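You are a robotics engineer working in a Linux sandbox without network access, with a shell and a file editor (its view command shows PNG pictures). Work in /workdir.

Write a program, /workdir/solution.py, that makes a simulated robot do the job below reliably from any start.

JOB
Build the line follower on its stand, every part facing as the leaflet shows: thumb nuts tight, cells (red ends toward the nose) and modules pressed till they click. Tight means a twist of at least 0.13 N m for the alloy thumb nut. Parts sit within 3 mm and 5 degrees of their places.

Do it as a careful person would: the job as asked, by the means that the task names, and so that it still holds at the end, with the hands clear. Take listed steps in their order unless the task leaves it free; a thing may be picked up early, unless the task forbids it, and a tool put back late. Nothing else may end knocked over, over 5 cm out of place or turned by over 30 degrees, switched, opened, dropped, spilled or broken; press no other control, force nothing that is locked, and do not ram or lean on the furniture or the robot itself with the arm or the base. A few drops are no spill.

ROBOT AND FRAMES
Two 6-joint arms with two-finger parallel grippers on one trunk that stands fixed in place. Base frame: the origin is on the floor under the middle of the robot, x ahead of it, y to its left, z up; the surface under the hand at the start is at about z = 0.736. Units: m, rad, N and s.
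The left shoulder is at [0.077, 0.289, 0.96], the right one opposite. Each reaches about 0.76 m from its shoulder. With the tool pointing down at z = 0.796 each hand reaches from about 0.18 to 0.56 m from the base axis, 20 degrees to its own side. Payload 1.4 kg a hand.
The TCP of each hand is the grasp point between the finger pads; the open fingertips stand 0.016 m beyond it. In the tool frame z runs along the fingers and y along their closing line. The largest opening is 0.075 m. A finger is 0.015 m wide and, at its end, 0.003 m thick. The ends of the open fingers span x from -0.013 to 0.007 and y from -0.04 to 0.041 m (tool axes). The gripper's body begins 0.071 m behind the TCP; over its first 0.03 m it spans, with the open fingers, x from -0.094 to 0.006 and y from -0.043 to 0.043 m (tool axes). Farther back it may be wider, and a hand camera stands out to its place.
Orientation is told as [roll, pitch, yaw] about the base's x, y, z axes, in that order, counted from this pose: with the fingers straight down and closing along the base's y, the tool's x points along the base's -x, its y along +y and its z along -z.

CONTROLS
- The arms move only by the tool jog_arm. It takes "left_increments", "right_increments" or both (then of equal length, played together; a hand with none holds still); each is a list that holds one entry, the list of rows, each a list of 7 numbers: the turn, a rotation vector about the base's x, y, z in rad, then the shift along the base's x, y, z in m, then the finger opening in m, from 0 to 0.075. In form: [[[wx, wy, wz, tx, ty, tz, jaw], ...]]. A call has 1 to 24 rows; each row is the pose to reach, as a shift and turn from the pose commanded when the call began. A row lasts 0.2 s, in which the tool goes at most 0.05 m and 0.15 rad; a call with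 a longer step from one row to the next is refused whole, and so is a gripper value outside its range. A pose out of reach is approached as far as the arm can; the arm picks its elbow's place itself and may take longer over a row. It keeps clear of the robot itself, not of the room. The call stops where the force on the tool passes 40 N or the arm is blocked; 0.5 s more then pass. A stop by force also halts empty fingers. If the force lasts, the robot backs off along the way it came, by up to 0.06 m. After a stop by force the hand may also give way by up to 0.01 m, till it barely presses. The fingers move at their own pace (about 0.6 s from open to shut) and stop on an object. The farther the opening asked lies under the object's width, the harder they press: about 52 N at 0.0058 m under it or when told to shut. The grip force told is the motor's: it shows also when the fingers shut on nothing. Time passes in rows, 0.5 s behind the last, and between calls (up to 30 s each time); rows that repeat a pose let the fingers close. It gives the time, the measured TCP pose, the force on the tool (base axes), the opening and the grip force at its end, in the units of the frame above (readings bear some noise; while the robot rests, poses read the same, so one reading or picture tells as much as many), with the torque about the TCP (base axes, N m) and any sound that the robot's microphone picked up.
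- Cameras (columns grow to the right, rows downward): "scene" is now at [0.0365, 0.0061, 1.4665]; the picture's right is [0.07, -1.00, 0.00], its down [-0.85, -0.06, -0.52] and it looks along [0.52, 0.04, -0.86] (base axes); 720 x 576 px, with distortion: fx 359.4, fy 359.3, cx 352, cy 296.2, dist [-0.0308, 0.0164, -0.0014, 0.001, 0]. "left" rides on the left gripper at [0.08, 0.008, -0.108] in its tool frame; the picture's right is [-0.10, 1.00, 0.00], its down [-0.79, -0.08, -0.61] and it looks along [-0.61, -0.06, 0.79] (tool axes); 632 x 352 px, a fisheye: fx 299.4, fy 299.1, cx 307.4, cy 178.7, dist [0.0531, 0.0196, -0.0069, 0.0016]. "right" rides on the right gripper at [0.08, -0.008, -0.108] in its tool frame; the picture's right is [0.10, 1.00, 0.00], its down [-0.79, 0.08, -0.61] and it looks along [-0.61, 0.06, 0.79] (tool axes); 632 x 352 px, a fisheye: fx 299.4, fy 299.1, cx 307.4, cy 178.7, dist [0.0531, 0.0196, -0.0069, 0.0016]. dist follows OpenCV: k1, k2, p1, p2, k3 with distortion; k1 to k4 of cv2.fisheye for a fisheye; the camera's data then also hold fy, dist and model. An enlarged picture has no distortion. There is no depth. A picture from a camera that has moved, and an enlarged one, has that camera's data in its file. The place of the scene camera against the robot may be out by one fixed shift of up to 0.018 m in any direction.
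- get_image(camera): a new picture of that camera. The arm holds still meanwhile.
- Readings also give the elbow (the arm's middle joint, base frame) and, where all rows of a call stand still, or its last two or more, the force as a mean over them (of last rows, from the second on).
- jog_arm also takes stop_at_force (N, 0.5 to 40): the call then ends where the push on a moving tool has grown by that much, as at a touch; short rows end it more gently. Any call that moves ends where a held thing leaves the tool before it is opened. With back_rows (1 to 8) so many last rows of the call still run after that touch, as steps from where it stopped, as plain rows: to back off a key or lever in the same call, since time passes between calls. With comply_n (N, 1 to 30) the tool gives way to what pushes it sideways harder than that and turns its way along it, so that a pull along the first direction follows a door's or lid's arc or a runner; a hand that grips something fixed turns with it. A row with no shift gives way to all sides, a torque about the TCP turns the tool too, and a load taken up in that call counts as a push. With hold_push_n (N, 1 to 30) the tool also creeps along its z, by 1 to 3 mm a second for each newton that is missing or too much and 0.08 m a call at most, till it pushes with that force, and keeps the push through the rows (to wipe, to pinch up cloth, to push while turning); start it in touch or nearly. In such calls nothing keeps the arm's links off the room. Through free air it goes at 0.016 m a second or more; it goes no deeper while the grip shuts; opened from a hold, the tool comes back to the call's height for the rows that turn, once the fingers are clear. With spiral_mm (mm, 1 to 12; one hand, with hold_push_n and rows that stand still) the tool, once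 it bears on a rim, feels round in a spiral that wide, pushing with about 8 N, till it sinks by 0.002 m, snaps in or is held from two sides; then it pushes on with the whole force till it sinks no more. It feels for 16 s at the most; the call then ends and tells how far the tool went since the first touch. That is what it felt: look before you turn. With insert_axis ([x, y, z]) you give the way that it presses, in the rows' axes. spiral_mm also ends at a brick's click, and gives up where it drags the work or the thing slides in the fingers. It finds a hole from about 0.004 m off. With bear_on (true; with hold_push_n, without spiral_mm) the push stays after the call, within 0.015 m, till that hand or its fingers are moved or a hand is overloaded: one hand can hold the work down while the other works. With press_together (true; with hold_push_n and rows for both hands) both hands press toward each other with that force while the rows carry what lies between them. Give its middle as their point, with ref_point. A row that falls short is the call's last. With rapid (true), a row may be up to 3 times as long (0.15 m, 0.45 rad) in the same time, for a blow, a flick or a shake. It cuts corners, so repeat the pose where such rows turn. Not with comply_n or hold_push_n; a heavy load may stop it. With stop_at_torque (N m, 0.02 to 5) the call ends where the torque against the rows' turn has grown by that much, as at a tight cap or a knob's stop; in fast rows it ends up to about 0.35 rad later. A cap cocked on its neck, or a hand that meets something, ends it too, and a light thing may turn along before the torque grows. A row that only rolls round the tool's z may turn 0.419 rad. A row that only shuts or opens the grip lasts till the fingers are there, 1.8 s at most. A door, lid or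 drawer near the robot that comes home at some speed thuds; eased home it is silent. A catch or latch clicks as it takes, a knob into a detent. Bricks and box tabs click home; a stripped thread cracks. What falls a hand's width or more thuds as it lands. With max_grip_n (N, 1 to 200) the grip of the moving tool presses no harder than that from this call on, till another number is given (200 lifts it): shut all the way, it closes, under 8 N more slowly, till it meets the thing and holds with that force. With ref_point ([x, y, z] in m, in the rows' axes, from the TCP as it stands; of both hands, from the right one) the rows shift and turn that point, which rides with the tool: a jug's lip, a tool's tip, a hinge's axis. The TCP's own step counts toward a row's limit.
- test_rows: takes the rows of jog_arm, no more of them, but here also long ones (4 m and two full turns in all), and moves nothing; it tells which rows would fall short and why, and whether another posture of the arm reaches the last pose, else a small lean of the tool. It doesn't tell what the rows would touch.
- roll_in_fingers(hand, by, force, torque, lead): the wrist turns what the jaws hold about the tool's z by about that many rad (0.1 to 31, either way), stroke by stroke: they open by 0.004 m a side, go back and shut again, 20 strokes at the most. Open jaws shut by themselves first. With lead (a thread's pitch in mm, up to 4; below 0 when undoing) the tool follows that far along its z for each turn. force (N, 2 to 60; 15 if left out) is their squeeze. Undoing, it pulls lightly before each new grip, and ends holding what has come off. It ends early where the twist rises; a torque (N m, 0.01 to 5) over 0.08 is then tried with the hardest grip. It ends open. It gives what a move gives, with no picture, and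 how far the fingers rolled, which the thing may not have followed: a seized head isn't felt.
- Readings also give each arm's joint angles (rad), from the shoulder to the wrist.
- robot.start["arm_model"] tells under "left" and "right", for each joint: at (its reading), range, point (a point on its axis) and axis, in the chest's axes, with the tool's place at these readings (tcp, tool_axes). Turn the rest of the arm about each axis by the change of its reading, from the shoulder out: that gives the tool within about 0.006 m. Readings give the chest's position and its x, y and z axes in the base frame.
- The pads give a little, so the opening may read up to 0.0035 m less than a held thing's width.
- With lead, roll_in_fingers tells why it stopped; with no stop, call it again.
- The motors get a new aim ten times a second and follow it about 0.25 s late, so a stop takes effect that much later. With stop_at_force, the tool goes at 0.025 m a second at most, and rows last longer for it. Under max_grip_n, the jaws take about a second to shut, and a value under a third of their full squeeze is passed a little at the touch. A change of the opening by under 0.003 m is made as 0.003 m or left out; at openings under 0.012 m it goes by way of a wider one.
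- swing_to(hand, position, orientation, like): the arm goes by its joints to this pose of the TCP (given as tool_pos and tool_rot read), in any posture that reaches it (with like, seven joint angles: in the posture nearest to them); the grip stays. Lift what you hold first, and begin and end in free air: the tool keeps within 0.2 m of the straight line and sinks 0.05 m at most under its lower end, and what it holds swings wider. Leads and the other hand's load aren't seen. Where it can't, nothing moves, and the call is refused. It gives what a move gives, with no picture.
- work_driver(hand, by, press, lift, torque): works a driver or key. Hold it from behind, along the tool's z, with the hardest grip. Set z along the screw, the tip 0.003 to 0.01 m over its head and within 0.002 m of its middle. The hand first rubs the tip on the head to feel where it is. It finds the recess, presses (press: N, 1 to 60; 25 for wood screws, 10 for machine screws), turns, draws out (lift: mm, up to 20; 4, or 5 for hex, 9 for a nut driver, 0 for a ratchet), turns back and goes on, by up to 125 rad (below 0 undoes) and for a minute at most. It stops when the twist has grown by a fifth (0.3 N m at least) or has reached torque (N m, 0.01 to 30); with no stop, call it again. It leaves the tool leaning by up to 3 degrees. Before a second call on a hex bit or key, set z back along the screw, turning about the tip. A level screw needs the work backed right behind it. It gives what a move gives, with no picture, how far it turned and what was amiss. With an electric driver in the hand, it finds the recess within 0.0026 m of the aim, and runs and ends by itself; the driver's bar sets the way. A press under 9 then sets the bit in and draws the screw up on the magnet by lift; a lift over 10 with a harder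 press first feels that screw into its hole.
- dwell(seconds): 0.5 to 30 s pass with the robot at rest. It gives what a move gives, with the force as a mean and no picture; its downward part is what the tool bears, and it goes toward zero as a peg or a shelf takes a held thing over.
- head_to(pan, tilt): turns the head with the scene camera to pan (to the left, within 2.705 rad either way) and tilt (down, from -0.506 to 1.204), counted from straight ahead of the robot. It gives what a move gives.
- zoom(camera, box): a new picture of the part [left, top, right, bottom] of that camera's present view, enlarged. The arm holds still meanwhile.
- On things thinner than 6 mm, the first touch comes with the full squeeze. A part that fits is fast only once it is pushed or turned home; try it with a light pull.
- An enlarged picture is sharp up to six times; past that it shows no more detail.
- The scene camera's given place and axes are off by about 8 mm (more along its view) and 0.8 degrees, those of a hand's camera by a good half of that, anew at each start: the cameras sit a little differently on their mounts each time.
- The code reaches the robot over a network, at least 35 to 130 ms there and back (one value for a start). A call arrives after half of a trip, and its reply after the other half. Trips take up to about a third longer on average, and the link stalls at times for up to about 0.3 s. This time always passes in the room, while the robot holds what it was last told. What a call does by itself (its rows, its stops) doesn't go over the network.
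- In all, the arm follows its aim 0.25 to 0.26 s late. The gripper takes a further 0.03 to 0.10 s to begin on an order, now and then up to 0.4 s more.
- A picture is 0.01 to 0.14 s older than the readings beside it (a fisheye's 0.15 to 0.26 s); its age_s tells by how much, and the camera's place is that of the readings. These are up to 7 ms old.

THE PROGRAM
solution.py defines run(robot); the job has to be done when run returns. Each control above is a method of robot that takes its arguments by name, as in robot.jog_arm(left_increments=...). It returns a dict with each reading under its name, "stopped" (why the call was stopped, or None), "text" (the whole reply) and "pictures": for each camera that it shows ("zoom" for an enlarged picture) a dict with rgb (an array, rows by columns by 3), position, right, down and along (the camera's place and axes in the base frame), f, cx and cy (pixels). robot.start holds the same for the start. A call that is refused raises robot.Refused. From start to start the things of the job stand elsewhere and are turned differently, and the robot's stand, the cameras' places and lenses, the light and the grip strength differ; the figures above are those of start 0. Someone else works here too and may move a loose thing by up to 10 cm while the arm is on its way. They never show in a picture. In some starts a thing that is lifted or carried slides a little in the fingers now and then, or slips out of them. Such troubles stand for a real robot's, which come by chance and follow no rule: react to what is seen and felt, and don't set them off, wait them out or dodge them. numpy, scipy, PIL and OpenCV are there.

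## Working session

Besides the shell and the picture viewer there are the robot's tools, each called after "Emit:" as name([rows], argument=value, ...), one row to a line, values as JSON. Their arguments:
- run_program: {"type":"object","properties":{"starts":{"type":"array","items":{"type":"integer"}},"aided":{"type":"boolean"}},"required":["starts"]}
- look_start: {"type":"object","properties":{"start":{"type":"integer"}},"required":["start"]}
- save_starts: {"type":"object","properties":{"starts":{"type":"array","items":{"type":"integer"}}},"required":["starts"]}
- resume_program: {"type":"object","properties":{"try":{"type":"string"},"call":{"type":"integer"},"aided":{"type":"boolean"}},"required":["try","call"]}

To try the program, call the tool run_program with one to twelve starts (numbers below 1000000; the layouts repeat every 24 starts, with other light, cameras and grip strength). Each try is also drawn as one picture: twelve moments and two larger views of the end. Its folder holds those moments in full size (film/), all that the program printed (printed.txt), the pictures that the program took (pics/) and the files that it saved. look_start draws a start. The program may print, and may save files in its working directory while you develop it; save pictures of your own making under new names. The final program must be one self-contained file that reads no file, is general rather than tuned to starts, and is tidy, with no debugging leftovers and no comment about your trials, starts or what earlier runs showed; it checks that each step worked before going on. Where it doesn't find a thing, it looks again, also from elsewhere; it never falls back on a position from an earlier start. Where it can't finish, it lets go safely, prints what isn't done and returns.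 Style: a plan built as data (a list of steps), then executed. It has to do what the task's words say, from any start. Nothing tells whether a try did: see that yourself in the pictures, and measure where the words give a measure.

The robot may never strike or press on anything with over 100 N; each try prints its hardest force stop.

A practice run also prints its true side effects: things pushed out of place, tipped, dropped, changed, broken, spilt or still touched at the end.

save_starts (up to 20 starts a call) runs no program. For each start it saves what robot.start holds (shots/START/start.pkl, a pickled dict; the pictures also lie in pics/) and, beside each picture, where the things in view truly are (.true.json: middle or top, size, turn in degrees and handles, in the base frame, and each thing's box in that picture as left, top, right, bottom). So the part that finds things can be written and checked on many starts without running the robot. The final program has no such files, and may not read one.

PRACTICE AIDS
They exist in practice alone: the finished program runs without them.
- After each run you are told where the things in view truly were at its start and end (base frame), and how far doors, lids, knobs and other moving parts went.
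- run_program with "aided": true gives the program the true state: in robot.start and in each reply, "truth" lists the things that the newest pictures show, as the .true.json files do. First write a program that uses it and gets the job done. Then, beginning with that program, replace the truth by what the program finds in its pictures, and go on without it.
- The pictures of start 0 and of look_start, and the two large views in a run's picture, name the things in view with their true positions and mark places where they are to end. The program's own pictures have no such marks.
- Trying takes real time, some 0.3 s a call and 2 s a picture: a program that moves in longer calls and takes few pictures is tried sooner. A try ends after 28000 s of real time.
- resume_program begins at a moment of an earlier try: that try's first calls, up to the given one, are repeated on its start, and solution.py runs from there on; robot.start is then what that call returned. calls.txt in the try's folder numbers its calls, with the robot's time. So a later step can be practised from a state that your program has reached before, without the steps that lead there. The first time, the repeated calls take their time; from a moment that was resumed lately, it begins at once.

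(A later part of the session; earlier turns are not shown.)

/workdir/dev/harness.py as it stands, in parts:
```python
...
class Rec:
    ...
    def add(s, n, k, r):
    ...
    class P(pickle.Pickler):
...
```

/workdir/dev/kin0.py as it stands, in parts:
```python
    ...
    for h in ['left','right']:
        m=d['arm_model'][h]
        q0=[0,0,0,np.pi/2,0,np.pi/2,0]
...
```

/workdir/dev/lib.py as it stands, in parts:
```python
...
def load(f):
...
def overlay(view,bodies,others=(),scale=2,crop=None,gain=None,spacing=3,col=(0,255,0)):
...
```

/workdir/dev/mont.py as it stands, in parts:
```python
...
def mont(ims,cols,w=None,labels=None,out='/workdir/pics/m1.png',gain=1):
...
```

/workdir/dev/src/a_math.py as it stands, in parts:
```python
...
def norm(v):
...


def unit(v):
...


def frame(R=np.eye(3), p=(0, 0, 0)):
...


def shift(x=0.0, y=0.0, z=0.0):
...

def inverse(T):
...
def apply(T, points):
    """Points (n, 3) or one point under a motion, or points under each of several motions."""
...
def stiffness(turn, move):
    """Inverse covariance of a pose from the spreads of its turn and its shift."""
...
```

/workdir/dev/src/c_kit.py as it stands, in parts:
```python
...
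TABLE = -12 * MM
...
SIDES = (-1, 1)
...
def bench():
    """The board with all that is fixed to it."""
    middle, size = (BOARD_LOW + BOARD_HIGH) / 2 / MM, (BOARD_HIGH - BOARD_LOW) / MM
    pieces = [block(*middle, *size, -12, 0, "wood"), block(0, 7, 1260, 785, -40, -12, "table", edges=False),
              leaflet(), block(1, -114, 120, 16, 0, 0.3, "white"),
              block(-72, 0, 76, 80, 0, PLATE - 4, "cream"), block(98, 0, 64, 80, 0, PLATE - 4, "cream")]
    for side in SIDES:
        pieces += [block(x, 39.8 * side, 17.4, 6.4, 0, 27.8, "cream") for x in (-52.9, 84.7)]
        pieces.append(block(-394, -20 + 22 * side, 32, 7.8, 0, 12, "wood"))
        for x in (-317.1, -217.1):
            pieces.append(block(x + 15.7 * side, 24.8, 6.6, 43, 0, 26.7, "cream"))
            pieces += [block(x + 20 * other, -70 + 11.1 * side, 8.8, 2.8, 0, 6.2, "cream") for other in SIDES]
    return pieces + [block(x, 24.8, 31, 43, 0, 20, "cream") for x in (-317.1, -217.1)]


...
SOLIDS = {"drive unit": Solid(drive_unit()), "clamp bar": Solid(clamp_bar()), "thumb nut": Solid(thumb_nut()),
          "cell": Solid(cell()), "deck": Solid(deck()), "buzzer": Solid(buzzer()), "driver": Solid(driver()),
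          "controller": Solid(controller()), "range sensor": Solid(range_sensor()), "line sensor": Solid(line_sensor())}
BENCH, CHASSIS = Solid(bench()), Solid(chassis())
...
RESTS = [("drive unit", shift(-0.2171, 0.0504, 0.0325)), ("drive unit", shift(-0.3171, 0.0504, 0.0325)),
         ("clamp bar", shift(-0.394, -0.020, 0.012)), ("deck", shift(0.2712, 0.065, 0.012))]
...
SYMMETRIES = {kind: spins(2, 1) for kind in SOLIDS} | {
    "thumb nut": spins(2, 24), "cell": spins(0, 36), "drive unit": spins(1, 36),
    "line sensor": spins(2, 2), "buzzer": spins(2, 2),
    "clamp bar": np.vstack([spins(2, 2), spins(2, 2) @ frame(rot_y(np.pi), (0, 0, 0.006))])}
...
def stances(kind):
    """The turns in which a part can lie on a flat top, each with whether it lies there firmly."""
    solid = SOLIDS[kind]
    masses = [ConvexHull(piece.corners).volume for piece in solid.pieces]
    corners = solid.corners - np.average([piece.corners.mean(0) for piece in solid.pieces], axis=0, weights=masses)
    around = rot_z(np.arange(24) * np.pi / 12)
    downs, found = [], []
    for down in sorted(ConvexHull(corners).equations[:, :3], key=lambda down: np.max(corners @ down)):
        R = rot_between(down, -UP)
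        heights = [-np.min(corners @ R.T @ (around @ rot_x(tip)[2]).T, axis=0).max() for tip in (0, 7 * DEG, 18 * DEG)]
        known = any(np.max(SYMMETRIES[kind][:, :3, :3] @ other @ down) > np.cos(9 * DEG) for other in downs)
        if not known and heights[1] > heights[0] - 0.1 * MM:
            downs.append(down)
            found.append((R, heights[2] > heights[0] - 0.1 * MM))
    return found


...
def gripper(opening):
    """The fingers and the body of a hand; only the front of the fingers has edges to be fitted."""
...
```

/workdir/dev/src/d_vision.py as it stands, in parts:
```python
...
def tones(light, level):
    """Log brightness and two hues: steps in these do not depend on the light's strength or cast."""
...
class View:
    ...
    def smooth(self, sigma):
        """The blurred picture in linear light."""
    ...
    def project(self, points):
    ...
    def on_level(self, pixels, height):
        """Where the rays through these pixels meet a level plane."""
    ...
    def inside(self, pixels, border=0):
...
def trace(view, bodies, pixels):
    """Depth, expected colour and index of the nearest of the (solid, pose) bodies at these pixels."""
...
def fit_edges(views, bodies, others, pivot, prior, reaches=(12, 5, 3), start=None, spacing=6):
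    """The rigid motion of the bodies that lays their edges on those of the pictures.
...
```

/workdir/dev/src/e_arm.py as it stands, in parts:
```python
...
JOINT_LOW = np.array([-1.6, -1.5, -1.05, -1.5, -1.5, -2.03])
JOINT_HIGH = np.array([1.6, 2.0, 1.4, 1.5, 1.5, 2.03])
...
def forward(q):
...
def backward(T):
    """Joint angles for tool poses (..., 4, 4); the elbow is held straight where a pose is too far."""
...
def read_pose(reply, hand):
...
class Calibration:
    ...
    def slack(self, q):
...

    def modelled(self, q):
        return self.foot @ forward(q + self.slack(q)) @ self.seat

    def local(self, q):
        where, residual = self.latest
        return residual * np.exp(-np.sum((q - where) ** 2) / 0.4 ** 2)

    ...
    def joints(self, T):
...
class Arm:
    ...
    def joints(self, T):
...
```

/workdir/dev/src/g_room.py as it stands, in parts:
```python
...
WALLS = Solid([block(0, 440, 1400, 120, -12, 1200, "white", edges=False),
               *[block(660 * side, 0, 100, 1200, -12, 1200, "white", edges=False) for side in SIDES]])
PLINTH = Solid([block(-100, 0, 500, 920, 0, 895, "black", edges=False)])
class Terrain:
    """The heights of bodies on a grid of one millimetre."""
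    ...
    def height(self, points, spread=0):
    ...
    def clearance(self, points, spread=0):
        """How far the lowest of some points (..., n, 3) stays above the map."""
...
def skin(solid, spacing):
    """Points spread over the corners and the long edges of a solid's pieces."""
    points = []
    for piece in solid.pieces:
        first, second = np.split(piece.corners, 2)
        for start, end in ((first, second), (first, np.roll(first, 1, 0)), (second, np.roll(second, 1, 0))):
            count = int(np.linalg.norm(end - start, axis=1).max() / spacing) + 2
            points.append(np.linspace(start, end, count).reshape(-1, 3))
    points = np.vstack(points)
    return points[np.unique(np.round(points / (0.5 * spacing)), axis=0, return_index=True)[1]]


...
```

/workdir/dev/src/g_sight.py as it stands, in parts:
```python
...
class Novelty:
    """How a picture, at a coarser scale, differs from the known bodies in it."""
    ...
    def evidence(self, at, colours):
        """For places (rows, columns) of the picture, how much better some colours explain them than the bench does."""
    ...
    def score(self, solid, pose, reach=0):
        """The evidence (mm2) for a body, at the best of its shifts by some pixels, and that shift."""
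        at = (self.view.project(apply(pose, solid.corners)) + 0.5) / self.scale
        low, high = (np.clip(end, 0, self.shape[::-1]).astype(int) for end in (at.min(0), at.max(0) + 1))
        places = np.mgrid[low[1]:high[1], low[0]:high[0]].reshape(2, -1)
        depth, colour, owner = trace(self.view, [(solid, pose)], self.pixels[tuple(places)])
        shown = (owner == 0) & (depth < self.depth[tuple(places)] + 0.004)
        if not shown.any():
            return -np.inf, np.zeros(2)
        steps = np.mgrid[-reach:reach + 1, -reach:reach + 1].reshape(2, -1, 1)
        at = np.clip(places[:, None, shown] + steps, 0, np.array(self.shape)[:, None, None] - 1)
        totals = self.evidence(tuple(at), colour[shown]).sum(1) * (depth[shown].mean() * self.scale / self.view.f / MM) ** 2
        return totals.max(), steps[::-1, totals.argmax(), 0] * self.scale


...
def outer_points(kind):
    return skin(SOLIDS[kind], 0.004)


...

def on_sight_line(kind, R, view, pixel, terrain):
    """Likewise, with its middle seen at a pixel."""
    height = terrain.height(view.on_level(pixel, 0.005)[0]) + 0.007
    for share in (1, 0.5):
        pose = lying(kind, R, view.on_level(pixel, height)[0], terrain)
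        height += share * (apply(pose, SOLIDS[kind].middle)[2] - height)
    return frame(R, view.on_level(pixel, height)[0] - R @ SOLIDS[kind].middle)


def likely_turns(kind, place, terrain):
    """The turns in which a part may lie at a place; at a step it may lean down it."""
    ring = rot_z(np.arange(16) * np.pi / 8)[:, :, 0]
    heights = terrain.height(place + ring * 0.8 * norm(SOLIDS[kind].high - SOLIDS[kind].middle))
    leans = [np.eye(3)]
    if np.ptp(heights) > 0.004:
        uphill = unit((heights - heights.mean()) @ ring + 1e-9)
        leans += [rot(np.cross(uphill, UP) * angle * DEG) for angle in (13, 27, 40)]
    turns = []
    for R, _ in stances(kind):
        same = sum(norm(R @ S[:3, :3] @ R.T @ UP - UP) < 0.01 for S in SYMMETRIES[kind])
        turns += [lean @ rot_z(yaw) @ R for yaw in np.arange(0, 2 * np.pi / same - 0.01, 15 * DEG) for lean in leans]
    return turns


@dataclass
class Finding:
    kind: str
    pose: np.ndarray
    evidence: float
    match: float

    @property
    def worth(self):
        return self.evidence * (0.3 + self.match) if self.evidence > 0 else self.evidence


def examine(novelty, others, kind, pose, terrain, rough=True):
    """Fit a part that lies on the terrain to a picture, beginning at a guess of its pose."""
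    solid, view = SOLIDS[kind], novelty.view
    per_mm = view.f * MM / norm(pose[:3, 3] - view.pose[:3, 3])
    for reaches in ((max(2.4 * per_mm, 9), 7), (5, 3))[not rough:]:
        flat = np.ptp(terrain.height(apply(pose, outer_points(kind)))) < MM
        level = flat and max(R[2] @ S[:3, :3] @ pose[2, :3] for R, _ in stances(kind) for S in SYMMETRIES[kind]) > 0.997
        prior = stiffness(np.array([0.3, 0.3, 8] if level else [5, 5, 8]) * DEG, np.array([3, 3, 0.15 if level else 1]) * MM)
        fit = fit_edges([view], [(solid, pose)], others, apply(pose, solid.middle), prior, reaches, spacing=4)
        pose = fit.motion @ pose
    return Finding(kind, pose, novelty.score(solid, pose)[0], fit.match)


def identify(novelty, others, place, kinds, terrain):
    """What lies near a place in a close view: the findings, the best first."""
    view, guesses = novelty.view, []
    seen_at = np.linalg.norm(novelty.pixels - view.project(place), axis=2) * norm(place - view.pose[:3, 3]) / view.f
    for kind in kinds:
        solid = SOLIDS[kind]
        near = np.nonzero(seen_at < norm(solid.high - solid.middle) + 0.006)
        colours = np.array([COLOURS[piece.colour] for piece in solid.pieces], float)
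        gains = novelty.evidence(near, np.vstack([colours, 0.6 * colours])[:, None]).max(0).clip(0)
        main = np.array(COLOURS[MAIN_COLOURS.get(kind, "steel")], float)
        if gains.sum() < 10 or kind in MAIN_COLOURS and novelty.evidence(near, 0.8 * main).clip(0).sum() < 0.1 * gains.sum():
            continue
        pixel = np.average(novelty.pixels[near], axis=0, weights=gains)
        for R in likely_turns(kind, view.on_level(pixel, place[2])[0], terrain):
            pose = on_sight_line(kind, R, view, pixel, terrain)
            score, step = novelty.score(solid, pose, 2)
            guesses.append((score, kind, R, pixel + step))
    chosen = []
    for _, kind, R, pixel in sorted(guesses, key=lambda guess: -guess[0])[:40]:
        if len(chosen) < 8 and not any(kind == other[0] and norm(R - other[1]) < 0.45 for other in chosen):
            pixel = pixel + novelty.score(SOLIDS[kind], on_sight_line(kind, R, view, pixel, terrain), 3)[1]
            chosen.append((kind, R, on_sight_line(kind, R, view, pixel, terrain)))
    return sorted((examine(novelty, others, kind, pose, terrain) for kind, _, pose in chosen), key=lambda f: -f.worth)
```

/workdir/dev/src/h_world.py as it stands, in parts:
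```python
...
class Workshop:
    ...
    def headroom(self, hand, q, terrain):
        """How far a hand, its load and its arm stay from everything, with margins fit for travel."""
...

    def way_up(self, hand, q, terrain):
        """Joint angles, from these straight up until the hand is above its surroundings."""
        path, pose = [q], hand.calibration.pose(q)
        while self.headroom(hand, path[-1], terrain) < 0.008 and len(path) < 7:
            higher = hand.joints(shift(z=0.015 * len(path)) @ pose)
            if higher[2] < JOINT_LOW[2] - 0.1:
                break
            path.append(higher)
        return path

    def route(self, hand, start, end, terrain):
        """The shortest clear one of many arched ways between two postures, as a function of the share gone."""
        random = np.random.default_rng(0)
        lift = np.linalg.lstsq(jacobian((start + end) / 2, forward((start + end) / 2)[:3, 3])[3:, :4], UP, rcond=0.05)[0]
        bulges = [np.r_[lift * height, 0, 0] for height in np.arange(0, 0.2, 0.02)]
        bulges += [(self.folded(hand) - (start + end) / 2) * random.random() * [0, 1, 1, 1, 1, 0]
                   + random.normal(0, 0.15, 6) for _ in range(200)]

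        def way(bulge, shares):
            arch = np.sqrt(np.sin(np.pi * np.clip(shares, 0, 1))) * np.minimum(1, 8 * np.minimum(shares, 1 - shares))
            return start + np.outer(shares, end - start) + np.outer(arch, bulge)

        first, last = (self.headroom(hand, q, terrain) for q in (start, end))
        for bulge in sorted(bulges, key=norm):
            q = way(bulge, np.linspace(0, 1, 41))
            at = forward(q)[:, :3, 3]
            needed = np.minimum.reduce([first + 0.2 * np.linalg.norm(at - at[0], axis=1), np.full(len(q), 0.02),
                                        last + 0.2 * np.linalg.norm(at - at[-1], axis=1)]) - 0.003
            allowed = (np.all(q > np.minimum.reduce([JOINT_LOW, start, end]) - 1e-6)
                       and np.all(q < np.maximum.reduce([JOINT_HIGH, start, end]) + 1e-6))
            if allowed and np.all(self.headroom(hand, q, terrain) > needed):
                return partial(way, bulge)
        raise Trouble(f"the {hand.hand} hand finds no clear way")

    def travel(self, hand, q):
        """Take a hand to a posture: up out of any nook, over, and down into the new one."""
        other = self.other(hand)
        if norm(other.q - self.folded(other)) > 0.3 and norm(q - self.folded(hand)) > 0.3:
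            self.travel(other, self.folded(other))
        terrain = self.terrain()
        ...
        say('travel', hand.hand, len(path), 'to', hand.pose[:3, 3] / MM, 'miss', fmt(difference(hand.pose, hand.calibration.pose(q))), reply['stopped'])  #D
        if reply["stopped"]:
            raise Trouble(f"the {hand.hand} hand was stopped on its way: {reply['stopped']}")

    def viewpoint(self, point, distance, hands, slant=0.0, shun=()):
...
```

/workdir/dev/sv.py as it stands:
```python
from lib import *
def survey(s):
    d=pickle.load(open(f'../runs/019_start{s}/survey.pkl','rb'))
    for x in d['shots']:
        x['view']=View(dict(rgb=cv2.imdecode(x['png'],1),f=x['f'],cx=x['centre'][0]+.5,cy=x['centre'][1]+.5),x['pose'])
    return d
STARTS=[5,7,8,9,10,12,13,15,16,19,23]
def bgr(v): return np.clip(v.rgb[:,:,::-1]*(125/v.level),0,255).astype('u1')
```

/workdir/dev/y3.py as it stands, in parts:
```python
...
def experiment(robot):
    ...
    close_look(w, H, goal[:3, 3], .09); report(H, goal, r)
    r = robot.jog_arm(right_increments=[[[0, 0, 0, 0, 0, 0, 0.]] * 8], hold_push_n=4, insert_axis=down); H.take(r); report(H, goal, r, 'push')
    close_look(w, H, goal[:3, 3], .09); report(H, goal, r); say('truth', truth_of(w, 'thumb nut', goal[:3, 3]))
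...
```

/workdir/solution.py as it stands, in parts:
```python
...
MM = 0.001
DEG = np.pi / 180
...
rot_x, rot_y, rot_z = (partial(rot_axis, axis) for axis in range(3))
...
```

View /workdir/pics/m1.png

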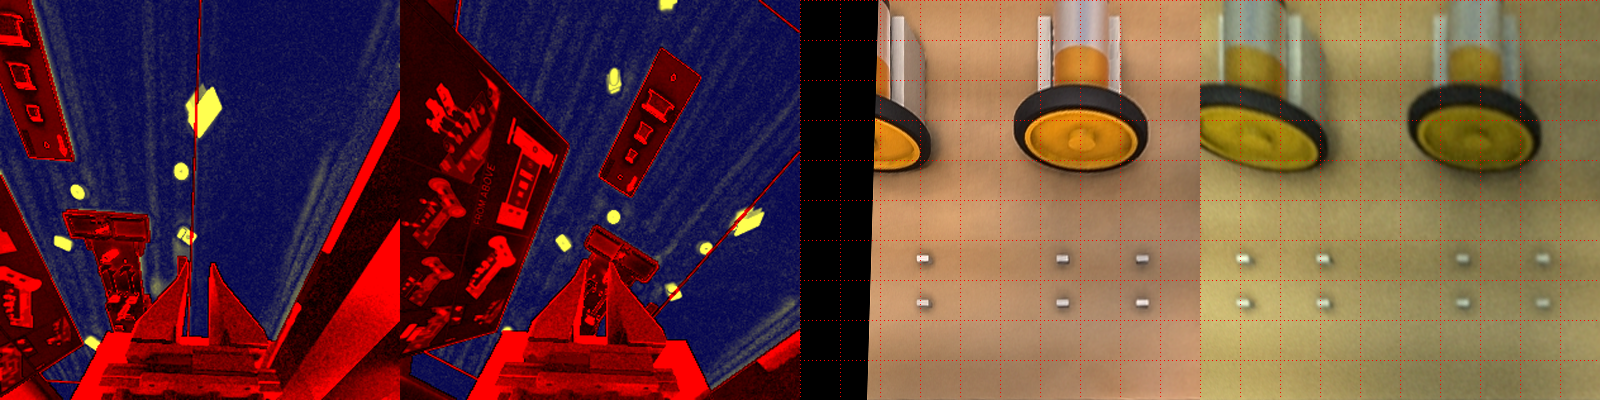

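```bash
cd /workdir/dev; python3 - <<'E'
from sv import *
L=pickle.load(open('../runs/019_start19/log.pkl','rb'))
for i in (8,13):
    print(L[i][2]['text'][:900].replace('\n',' | '));print(L[i][2]['stopped'])
stand=shift(0.06,-.3,.96)
print(backward(inverse(stand)@read_pose(L[7][2] if 'right_tool_pos' in L[7][2] else L[6][2],'right')),backward(inverse(stand)@read_pose(L[8][2],'right')))
print(np.round(L[8][1]['right_increments'][0],2)[:, :6])
print(L[0][2]['arm_model']['right'])
E
```

```text
time: 9.7 | left_tool_pos: [0.3215, 0.2311, 0.9852] | left_tool_rot: [0.009, -0.002, -0.009] | left_ft_force: [1.9, 0.3, 0.7] | left_wrist_torque: [-0.06, 0.01, -0.04] | left_finger_gap: 0.0202 | left_grasp_force: 0.1 | left_joint angles: [0.227, 0.155, 0.0, 1.637, 1.349, 1.58, 0.218] | left_elbow: [0.1189, 0.2862, 1.221] | right_tool_pos: [0.288, -0.4211, 1.028] | right_tool_rot: [-0.004, 0.014, -0.012] | right_ft_force: [-4.1, 2.0, -3.1] | right_wrist_torque: [-0.02, -0.02, 0.02] | right_finger_gap: 0.0198 | right_grasp_force: 0.0 | right_joint angles: [-0.415, 0.124, 0.0, 1.506, 1.524, 1.58, -0.403] | right_elbow: [0.108, -0.3209, 1.222] | right hand out of reach, approached as far as the arm can: row 4 (row 4: joint 4 at its end (1 is at the shoulder); short by 0.017 m and 0.0 rad) | right joints allow a turn about the tool's z of: [2.618, -1.571] | chest position: [0.0, -0.0, 0.9599] | chest axes: [[1.0, 0.0, 0.0], [0.0, 
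None
time: 13.7 | left_tool_pos: [0.3604, 0.2854, 0.922] | left_tool_rot: [0.002, 0.089, 0.242] | left_ft_force: [-2.7, 0.1, 0.5] | left_wrist_torque: [0.05, 0.0, -0.01] | left_finger_gap: 0.0202 | left_grasp_force: 0.1 | left_joint angles: [0.003, 0.374, 0.0, 1.63, 1.225, 1.552, 0.244] | left_elbow: [0.1759, 0.3001, 1.206] | right_tool_pos: [0.288, -0.4211, 1.0265] | right_tool_rot: [-0.002, 0.021, -0.01] | right_ft_force: [-3.8, 2.0, -2.6] | right_wrist_torque: [0.01, -0.02, -0.06] | right_finger_gap: 0.0198 | right_grasp_force: 0.1 | right_joint angles: [-0.415, 0.129, 0.0, 1.506, 1.525, 1.581, -0.405] | right_elbow: [0.11, -0.3217, 1.2222] | right hand out of reach, approached as far as the arm can: row 1 (row 1: joint 4 at its end (1 is at the shoulder); short by 0.044 m and 0.279 rad) | right joints allow a turn about the tool's z of: [2.618, -1.571] | chest position: [0.0, -0.0, 0.9599] | chest axes: [[1.0, 0.0, 0.0], [0.0, 
None
[-0.417  0.107  0.134  1.344  0.009 -0.405] [-0.415  0.124 -0.066  1.524  0.009 -0.403]
[[ 0.01  0.01  0.    0.   -0.    0.01]
 [ 0.01  0.01 -0.    0.   -0.    0.03]
 [ 0.01  0.01  0.    0.   -0.    0.04]
 [ 0.01  0.01  0.    0.   -0.    0.06]
 [ 0.01  0.01  0.    0.   -0.    0.07]
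 [ 0.01  0.01 -0.    0.   -0.    0.09]
 [-0.01 -0.06 -0.03 -0.01  0.01  0.09]
 [-0.04 -0.18 -0.1  -0.02  0.03  0.1 ]
 [-0.06 -0.33 -0.19 -0.04  0.05  0.11]
 [-0.06 -0.45 -0.26 -0.05  0.07  0.1 ]
 [-0.06 -0.5  -0.28 -0.05  0.07  0.1 ]
 [-0.06 -0.5  -0.28 -0.05  0.07  0.1 ]]
{'at': [-0.41469, 0.10838, 0.0, 1.70379, 1.34408, 1.57952, -0.40457], 'range': [[-2.58309, 3.01942], [-1.53589, 2.05949], [0.0, 0.0], [0.03491, 3.05433], [-1.53589, 1.53589], [0.03491, 3.10669], [-2.05949, 2.05949]], 'point': [[0.06, -0.3, -0.0409], [0.0783, -0.308, 0.0], [0.0783, -0.308, 0.0], [0.1045, -0.3195, 0.2624], [0.3353, -0.4212, 0.2621], [0.3705, -0.4366, 0.1875], [0.3337, -0.4208, 0.1528]], 'axis': [[0.0, 0.0, 1.0], [0.4028, 0.9153, 0.0], [0.0, 0.0, 0.0], [0.4028, 0.9153, 0.0], [0.4028, 0.9153, 0.0], [-0.9152, 0.4028, 0.0148], [-0.0171, -0.0021, -0.9999]], 'slides': [False, False, False, False, False, False, False], 'tcp': [0.2875, -0.4206, 0.0226], 'tool_axes': [[-0.9998, 0.0099, 0.0171], [0.0099, 0.9999, -0.0022], [-0.0171, -0.0021, -0.9999]]}
```

```bash
cd /workdir/dev; cat > ed.py <<'E'
def sub(f,*pairs):
    p='/workdir/dev/'+(f if '/' in f or f.startswith(('harness','z')) else 'src/'+f);s=open(p).read()
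    for a,b in zip(pairs[::2],pairs[1::2]):
        assert s.count(a)==1,(f,s.count(a),a[:70]);s=s.replace(a,b)
    open(p,'w').write(s)
def block(f,a,b,new):
    p='/workdir/dev/src/'+f;s=open(p).read();i=s.index(a);k=s.index(b,i) if b else len(s)
    open(p,'w').write(s[:i]+new+s[k:])
E
python3 - <<'E'
from ed import *
sub('c_kit.py','''        for x in (-317.1, -217.1):
            pieces.append(block(x + 15.7 * side, 24.8, 6.6, 43, 0, 26.7, "cream"))
            pieces += [block(x + 20 * other, -70 + 11.1 * side, 8.8, 2.8, 0, 6.2, "cream") for other in SIDES]
''','''        pieces += [block(x + 15.7 * side, 24.8, 6.6, 43, 0, 26.7, "cream") for x in (-317.1, -217.1)]
        pieces += [block(x, -70 + 11.1 * side, 6, 2.8, 0, 6.2, "cream") for x in (-338.5, -298.5, -228.5, -188.5)]
''','''        heights = [-np.min(corners @ R.T @ (around @ rot_x(tip)[2]).T, axis=0).max() for tip in (0, 7 * DEG, 18 * DEG)]
        known = any(np.max(SYMMETRIES[kind][:, :3, :3] @ other @ down) > np.cos(9 * DEG) for other in downs)
        if not known and heights[1] > heights[0] - 0.1 * MM:
            downs.append(down)
            found.append((R, heights[2] > heights[0] - 0.1 * MM))
''','''        heights = [-np.min(corners @ R.T @ (around @ rot_x(tip)[2]).T, axis=0).max() for tip in np.arange(21) * DEG]
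        known = any(np.max(SYMMETRIES[kind][:, :3, :3] @ other @ down) > np.cos(9 * DEG) for other in downs)
        if not known and min(heights[:9]) > heights[0] - slack:
            downs.append(down)
            found.append((R, min(heights) > heights[0] - slack))
''','''    downs, found = [], []
''','''    slack = (0.12 if len(SYMMETRIES[kind]) > 4 else 0.01) * MM
    downs, found = [], []
''')
sub('e_arm.py','''            if reply["stopped"]:
                self.aim = self.motors
''','''            if "out of reach" in reply["text"]:
                reply["stopped"] = reply["stopped"] or "out of reach"
            if reply["stopped"]:
                self.aim = self.motors
''')
block('h_world.py','    def way_up','    def route','''    def way_up(self, hand, q, terrain):
        """Joint angles, from these straight up until the hand is above its surroundings."""
        pose = hand.calibration.pose(q)
        path = np.array([q] + [hand.joints(shift(z=0.015 * k) @ pose) for k in range(1, 7)])
        possible = np.all((path > JOINT_LOW - [0, 0, 0.1, 0, 0, 0]) & (path < JOINT_HIGH), axis=1)
        path = path[:1 + np.cumprod(possible[1:]).sum()]
        return list(path[:1 + np.argmax(np.minimum(self.headroom(hand, path, terrain), 0.008) - 1e-4 * np.arange(len(path)))])

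''')
block('e_arm.py','    def modelled','    def local','''    def modelled(self, q):
        return self.foot @ forward(q + self.slack(q)) @ self.seat

''')
E
cat > u2.py <<'E'
from sv import *
for k in SOLIDS: print(k,[(round(np.degrees(np.arccos(np.clip(R[2,2],-1,1)))),round(np.degrees(np.arctan2(R[2,1],R[2,0]))),int(f)) for R,f in stances(k)]) if len(sys.argv)<2 else 0
LOOSE=['cell','thumb nut','buzzer','driver','controller','range sensor','line sensor'];bad=[];lab=[];stats={}
for s in ([int(a) for a in sys.argv[1:]] or STARTS):
    d=survey(s);room=[(WALLS,np.eye(4)),(PLINTH,d['room'])];known=[(BENCH,np.eye(4)),(CHASSIS,np.eye(4))]+[(SOLIDS[k],p) for k,p in RESTS]
    terrain=Terrain(known);t0=time.time();byaw=np.degrees(np.arctan2(d['true'][1,0],d['true'][0,0]));cnt=0
    for x in d['shots']:
        if x['tag']!='close':continue
        t=d['things'][x['of']];v=x['view'];others=known+[(gripper(x['gap']),x['tool'])]
        at=v.project(apply(shift(*t['at']),np.array(list(itertools.product((-.012,.012),repeat=3)))))
        if not v.inside(at).all() or (trace(v,others,at)[0]<norm(t['at']-v.pose[:3,3])-.03).any(): continue
        n=Novelty(v,others,6,15);F=identify(n,others,t['at']+np.random.normal(0,.003,3)*[1,1,0],LOOSE,terrain);cnt+=1
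        if not F: print(s,t['kind'],'none');bad.append(bgr(v));lab.append('none');continue
        f=F[0];mid=apply(f.pose,SOLIDS[f.kind].middle);tilt=np.degrees(np.arccos(np.clip(f.pose[2,2],-1,1)));yaw=np.degrees(np.arctan2(f.pose[1,0],f.pose[0,0]))+byaw
        per={'line sensor':180,'buzzer':180}.get(f.kind,360);dy=(yaw-t['yaw']+per/2)%per-per/2
        if f.kind=='thumb nut' or t['tilt']>45 and f.kind!='cell': dy=0
        dt=0 if f.kind=='cell' else tilt-t['tilt'];dp=norm(mid-t['at'])*1e3
        stats.setdefault(t['kind'],[]).append((f.evidence,f.match,dp))
        if f.kind!=t['kind'] or dp>3.5 or abs(dt)>5 or abs(dy)>5:
            print(len(bad),s,t['kind'],t['tilt'],'->',f.kind,'dp %.1f dt %.0f dy %.0f'%(dp,dt,dy),[(g.kind[:3],int(np.degrees(np.arccos(np.clip(g.pose[2,2],-1,1)))),int(g.evidence),round(g.match,2)) for g in F[:3]])
            bad.append(overlay(v,[(SOLIDS[f.kind],f.pose)],others,1,True));lab.append(f'{len(bad)-1} s{s}')
    print(s,cnt,'%.0fs'%(time.time()-t0),end='; ')
print()
for k,a in stats.items(): print(k,len(a),'ev',np.percentile(np.array(a)[:,0],[0,10,50]).round(),'match',np.percentile(np.array(a)[:,1],[0,10,50]).round(2),'dp',np.percentile(np.array(a)[:,2],[50,90]).round(1))
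if bad: mont(bad[:24],6,230,lab)
E
time python3 u2.py
```

```text
drive unit [(90, 90, 1), (85, -164, 1), (90, -90, 1)]
clamp bar [(180, 180, 1), (90, 0, 1), (90, -90, 0)]
thumb nut [(180, 180, 1), (0, 0, 1), (43, -143, 0), (90, 98, 1)]
cell [(143, 90, 1), (90, 180, 1), (90, 0, 0)]
deck [(0, 0, 1), (180, 180, 1)]
buzzer [(104, 0, 1), (104, 90, 1), (180, 180, 1), (0, 0, 1)]
driver [(158, 90, 1), (0, 0, 1), (104, 180, 1), (104, 0, 1), (90, 180, 0), (90, 0, 0), (65, -90, 1), (100, -90, 1), (90, -90, 0), (65, 90, 1)]
controller [(177, -90, 1), (0, 0, 1), (145, 0, 0), (145, 180, 0), (89, 0, 1), (89, 180, 1)]
range sensor [(90, 0, 1), (99, 180, 1), (168, 0, 1), (0, 0, 1), (44, 90, 0), (44, -90, 0), (90, 83, 0), (90, -83, 0)]
line sensor [(180, 180, 1), (138, 180, 1), (0, 0, 1), (82, 0, 1), (71, 90, 1)]
5 7 18s; 7 6 15s; 8 8 19s; 0 9 buzzer 0 -> buzzer dp 0.7 dt 0 dy -90 [('buz', 0, 383, np.float64(0.72)), ('buz', 0, 371, np.float64(0.74)), ('buz', 0, 313, np.float64(0.39))]
1 9 controller 0 -> controller dp 7.8 dt 3 dy -0 [('con', 2, 1893, np.float64(0.73)), ('con', 6, 1870, np.float64(0.7)), ('con', 16, 1743, np.float64(0.45))]
9 7 27s; 2 10 cell 22 -> cell dp 4.1 dt 0 dy 0 [('cel', 142, 2487, np.float64(0.8)), ('cel', 136, 1655, np.float64(0.49)), ('cel', 126, 1613, np.float64(0.27))]
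3 10 cell 22 -> cell dp 4.2 dt 0 dy 0 [('cel', 144, 2777, np.float64(0.76)), ('cel', 138, 2589, np.float64(0.67)), ('cel', 155, 2546, np.float64(0.55))]
10 8 32s; 4 12 controller 27 -> controller dp 3.6 dt 3 dy -0 [('con', 30, 1365, np.float64(0.72)), ('con', 29, 1371, np.float64(0.68)), ('con', 3, 1212, np.float64(0.38))]
12 5 19s; 13 8 21s; 5 15 buzzer 0 -> buzzer dp 0.8 dt 0 dy -90 [('buz', 0, 565, np.float64(0.85)), ('buz', 0, 539, np.float64(0.83)), ('buz', 0, 494, np.float64(0.44))]
15 7 26s; 16 11 28s; 19 1 1s; 23 6 22s; 
line sensor 16 ev [378. 628. 781.] match [0.55 0.65 0.7 ] dp [0.9 1.1]
thumb nut 18 ev [198. 297. 593.] match [0.65 0.66 0.71] dp [0.6 1. ]
controller 9 ev [1365. 1436. 1795.] match [0.58 0.6  0.7 ] dp [1.5 4.4]
driver 9 ev [ 800.  818. 1040.] match [0.65 0.71 0.85] dp [0.7 1. ]
range sensor 5 ev [ 878. 1374. 2655.] match [0.62 0.64 0.67] dp [0.9 1.4]
cell 12 ev [1920. 2119. 2294.] match [0.59 0.64 0.77] dp [1.7 4. ]
buzzer 5 ev [378. 380. 422.] match [0.72 0.72 0.79] dp [0.8 1.2]
real	3m52.151s
user	3m44.475s
sys	0m0.234s
```

View /workdir/pics/m1.png

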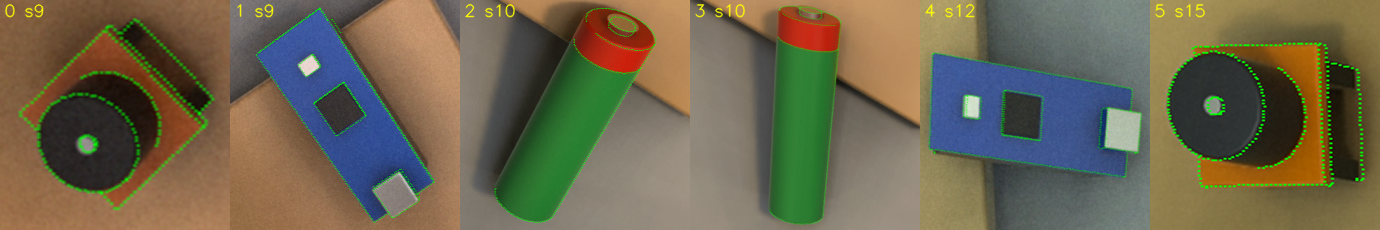

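```bash
cd /workdir/dev; python3 - <<'E'
from ed import *
block('g_sight.py','def on_sight_line','def likely_turns','''def on_sight_line(kind, R, view, pixel, terrain):
    """Likewise, with its middle seen at a pixel."""
    eye, points = view.pose[:3, 3], (outer_points(kind) - SOLIDS[kind].middle) @ R.T
    ray = (view.on_level(pixel, 0)[0] - eye) / -eye[2]
    low, high = TABLE, min(0.11, eye[2] - 0.02)
    for count in (25, 25):
        heights = np.linspace(high, low, count)
        free = terrain.clearance(points + (eye + np.outer(heights - eye[2], ray))[:, None]) > 0
        last = count - 1 - np.argmax(free[::-1])
        high, low = heights[last], heights[min(last + 1, count - 1)]
    return frame(R, eye + (high - eye[2]) * ray - R @ SOLIDS[kind].middle)


''')
block('g_sight.py','@dataclass\nclass Finding','def identify','''@dataclass
class Finding:
    kind: str
    pose: np.ndarray
    evidence: float
    area: float
    match: float

    @property
    def worth(self):
        return self.evidence * (0.3 + self.match) if self.evidence > 0 else self.evidence

    @property
    def sound(self):
        return self.match > 0.45 and self.evidence > 0.25 * self.area


def examine(novelty, others, kind, pose, terrain):
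    """Fit a part that lies on the terrain to a picture, beginning at a guess of its pose."""
    solid, view = SOLIDS[kind], novelty.view
    per_mm = view.f * MM / norm(pose[:3, 3] - view.pose[:3, 3])
    for reaches in ((max(2.4 * per_mm, 9), 7), (6, 3)):
        flat = np.ptp(terrain.height(apply(pose, outer_points(kind)))) < MM
        downs = [(S[:3, :3] @ R[2]) for R, _ in stances(kind) for S in SYMMETRIES[kind]]
        level = flat and np.max(downs @ pose[2, :3]) > np.cos(6 * DEG)
        prior = stiffness(np.array([0.1, 0.1, 8] if level else [5, 5, 8]) * DEG, np.array([3, 3, 0.05 if level else 0.3]) * MM)
        pose = on_sight_line(kind, pose[:3, :3], view, view.project(apply(pose, solid.middle)), terrain)
        fit = fit_edges([view], [(solid, pose)], others, apply(pose, solid.middle), prior, reaches, spacing=4)
        pose = fit.motion @ pose
    return Finding(kind, pose, *novelty.score(solid, pose)[:2], fit.match)


def strip_gap(view, pose, others):
    """How much lighter the middle of a buzzer's base looks than its corners, on its x faces and its y faces.

    The gap between its two strips shows on the y faces; a face that is not seen gives 0.
    """
    eye = apply(inverse(pose), view.pose[:3, 3]) - [0, 0, 0.004]
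    tone = tones(view.smooth(1.2), view.level)[..., 0]
    contrasts = []
    for axis in (0, 1):
        points = np.zeros((3, 3, 4, 3))
        points[..., axis] = 6.5 * np.sign(eye[axis])
        points[..., 1 - axis] = np.add.outer([-5.4, 0, 5.4], [-0.4, 0, 0.4])[..., None]
        points[..., 2] = [1.2, 1.8, 2.4, 3]
        points = apply(pose, points.reshape(-1, 3) * MM)
        pixels = view.project(points)
        hidden = trace(view, others + [(SOLIDS["buzzer"], pose)], pixels)[0] < apply(inverse(view.pose), points)[:, 2] - 0.003
        if abs(unit(eye)[axis]) < 0.3 or hidden.any() or not view.inside(pixels).all():
            contrasts.append(0.0)
        else:
            left, middle, right = cv2.remap(tone, pixels[None].astype(np.float32), None, cv2.INTER_LINEAR).reshape(3, -1).mean(1)
            contrasts.append(middle - min(left, right) + 1e-6)
    return contrasts


''')
sub('g_sight.py','''"""The evidence (mm2) for a body, at the best of its shifts by some pixels, and that shift."""''','''"""The evidence for a body at the best of its shifts by some pixels, its area (mm2), and that shift."""''',
'''            return -np.inf, np.zeros(2)''','''            return -np.inf, 0.0, np.zeros(2)''',
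'''        totals = self.evidence(tuple(at), colour[shown]).sum(1) * (depth[shown].mean() * self.scale / self.view.f / MM) ** 2
        return totals.max(), steps[::-1, totals.argmax(), 0] * self.scale''','''        totals = self.evidence(tuple(at), colour[shown]).sum(1)
        area = (depth[shown].mean() * self.scale / self.view.f / MM) ** 2
        return area * totals.max(), area * shown.sum(), steps[::-1, totals.argmax(), 0] * self.scale''',
'score, step = novelty.score(solid, pose, 2)','score, _, step = novelty.score(solid, pose, 2)','terrain), 3)[1]','terrain), 3)[2]',
'''    return skin(SOLIDS[kind], 0.004)''','''    return skin(SOLIDS[kind], 0.005)''')
sub('g_room.py','''    return points[np.unique(np.round(points / (0.5 * spacing)), axis=0, return_index=True)[1]]''','''    spread = points[np.unique(np.round(points / (0.7 * spacing)), axis=0, return_index=True)[1]]
    return np.vstack([solid.corners[ConvexHull(solid.corners).vertices], spread])''')
E
cat > u3.py <<'E'
from sv import *
for s in STARTS:
    d=survey(s);known=[(BENCH,np.eye(4)),(CHASSIS,np.eye(4))]+[(SOLIDS[k],p) for k,p in RESTS]
    terrain=Terrain(known);byaw=np.degrees(np.arctan2(d['true'][1,0],d['true'][0,0]))
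    for x in d['shots']:
        if x['tag']!='close':continue
        t=d['things'][x['of']];v=x['view'];others=known+[(gripper(x['gap']),x['tool'])]
        if t['kind']!='buzzer' and not(t['kind'] in('controller','cell','range sensor') and s in (9,10,12,23)):continue
        if not v.inside(v.project(t['at']),60): continue
        t0=time.time();n=Novelty(v,others,6,15);F=identify(n,others,t['at'],[t['kind']],terrain)
        if not F: continue
        f=F[0];yaw=np.degrees(np.arctan2(f.pose[1,0],f.pose[0,0]))+byaw;P=f.pose
        if t['kind']=='buzzer':
            if t['tilt']==0 and abs((yaw-t['yaw']+90)%180-90)>45: P=P@frame(rot_z(np.pi/2))
            print(s,t['tilt'],'z%.0f'%(t['at'][2]*1e3),unit(apply(inverse(P),v.pose[:3,3])).round(2),np.round(strip_gap(v,P,others),2),[(int(g.evidence),round(float(g.match),2)) for g in F[:2]])
        else: print(s,t['kind'],t['tilt'],(apply(P,SOLIDS[f.kind].middle)-t['at']).round(4)*1e3,round(f.match,2),'%.1fs'%(time.time()-t0))
E
python3 u3.py
```

```text
5 104 z-5 [ 0.98  0.2  -0.05] [0.01 0.  ] [(392, 0.64), (334, 0.5)]
7 0 z-3 [0.05 0.03 1.  ] [0. 0.] [(398, 0.91), (398, 0.91)]
8 180 z-3 [ 0.14  0.59 -0.79] [0.   0.67] [(494, 0.7), (494, 0.7)]
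8 180 z-3 [-0.03 -0.51 -0.86] [0.   0.86] [(377, 0.83), (377, 0.82)]
9 cell 9 [-0.5 -0.6 -0.3] 0.81 0.5s
9 cell 1 [-0.5 -0.6 -0.4] 0.85 0.4s
9 cell 9 [ 0.1 -0.7 -0.3] 0.51 0.4s
9 cell 1 [-0.3 -0.3 -0.4] 0.67 0.5s
9 controller 0 [-0.5  0.5  0.4] 0.49 2.5s
9 0 z9 [-0.01  0.46  0.89] [0.   0.22] [(383, 0.71), (371, 0.74)]
9 controller 0 [0.6 1.  1.8] 0.48 2.2s
9 range sensor 112 [2.5 1.5 2.4] 0.44 2.3s
10 cell 9 [-1.4 -1.8  2.2] 0.71 0.4s
10 cell 9 [-0.7 -0.8 -0.8] 0.71 0.4s
10 cell 22 [ 0.2 -0.1  0.3] 0.73 0.6s
10 cell 22 [-0.1 -0.9  2.5] 0.67 0.7s
10 controller 33 [-0.3 -0.7  0.3] 0.75 1.8s
10 0 z9 [0.15 0.52 0.84] [0. 0.] [(225, 0.81), (226, 0.79)]
10 range sensor 90 [-0.3 -0.  -0.3] 0.64 1.1s
10 range sensor 90 [-0.3 -0.3 -0.3] 0.76 2.8s
12 cell 0 [-0.4 -0.3 -0.3] 0.62 0.4s
12 cell 22 [ 0.2  0.7 -0.4] 0.66 0.4s
12 0 z9 [-0.57 -0.06  0.82] [0.02 0.  ] [(687, 0.73), (633, 0.68)]
12 0 z9 [-0.23 -0.11  0.97] [0. 0.] [(344, 0.59), (343, 0.58)]
12 range sensor 90 [ 0.4 -0.2  0.3] 0.84 3.4s
12 controller 27 [ 0.7 -0.1 -0.4] 0.64 2.1s
12 range sensor 90 [ 0.3  0.1 -0. ] 0.71 3.7s
13 0 z9 [-0.45  0.27  0.85] [0.01 0.  ] [(415, 0.74), (415, 0.74)]
15 0 z9 [0.11 0.53 0.84] [0.   0.19] [(563, 0.85), (539, 0.82)]
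16 0 z9 [-0.42  0.18  0.89] [-0.  0.] [(502, 0.78), (473, 0.69)]
19 0 z9 [-0.62 -0.29  0.73] [-0.01  0.  ] [(610, 0.86), (610, 0.85)]
19 0 z9 [-0.63 -0.31  0.71] [0.02 0.08] [(626, 0.86), (626, 0.86)]
23 cell 0 [ 0.9 -0.3  1.4] 0.73 0.7s
23 0 z9 [-0.44 -0.03  0.9 ] [0. 0.] [(316, 0.87), (316, 0.84)]
23 controller 0 [-0.2  0.1 -0.7] 0.5 0.7s
23 range sensor 130 [-0.   0.5 -0.1] 0.76 2.5s
23 range sensor 130 [-0.   1.   0.1] 0.85 2.9s
```

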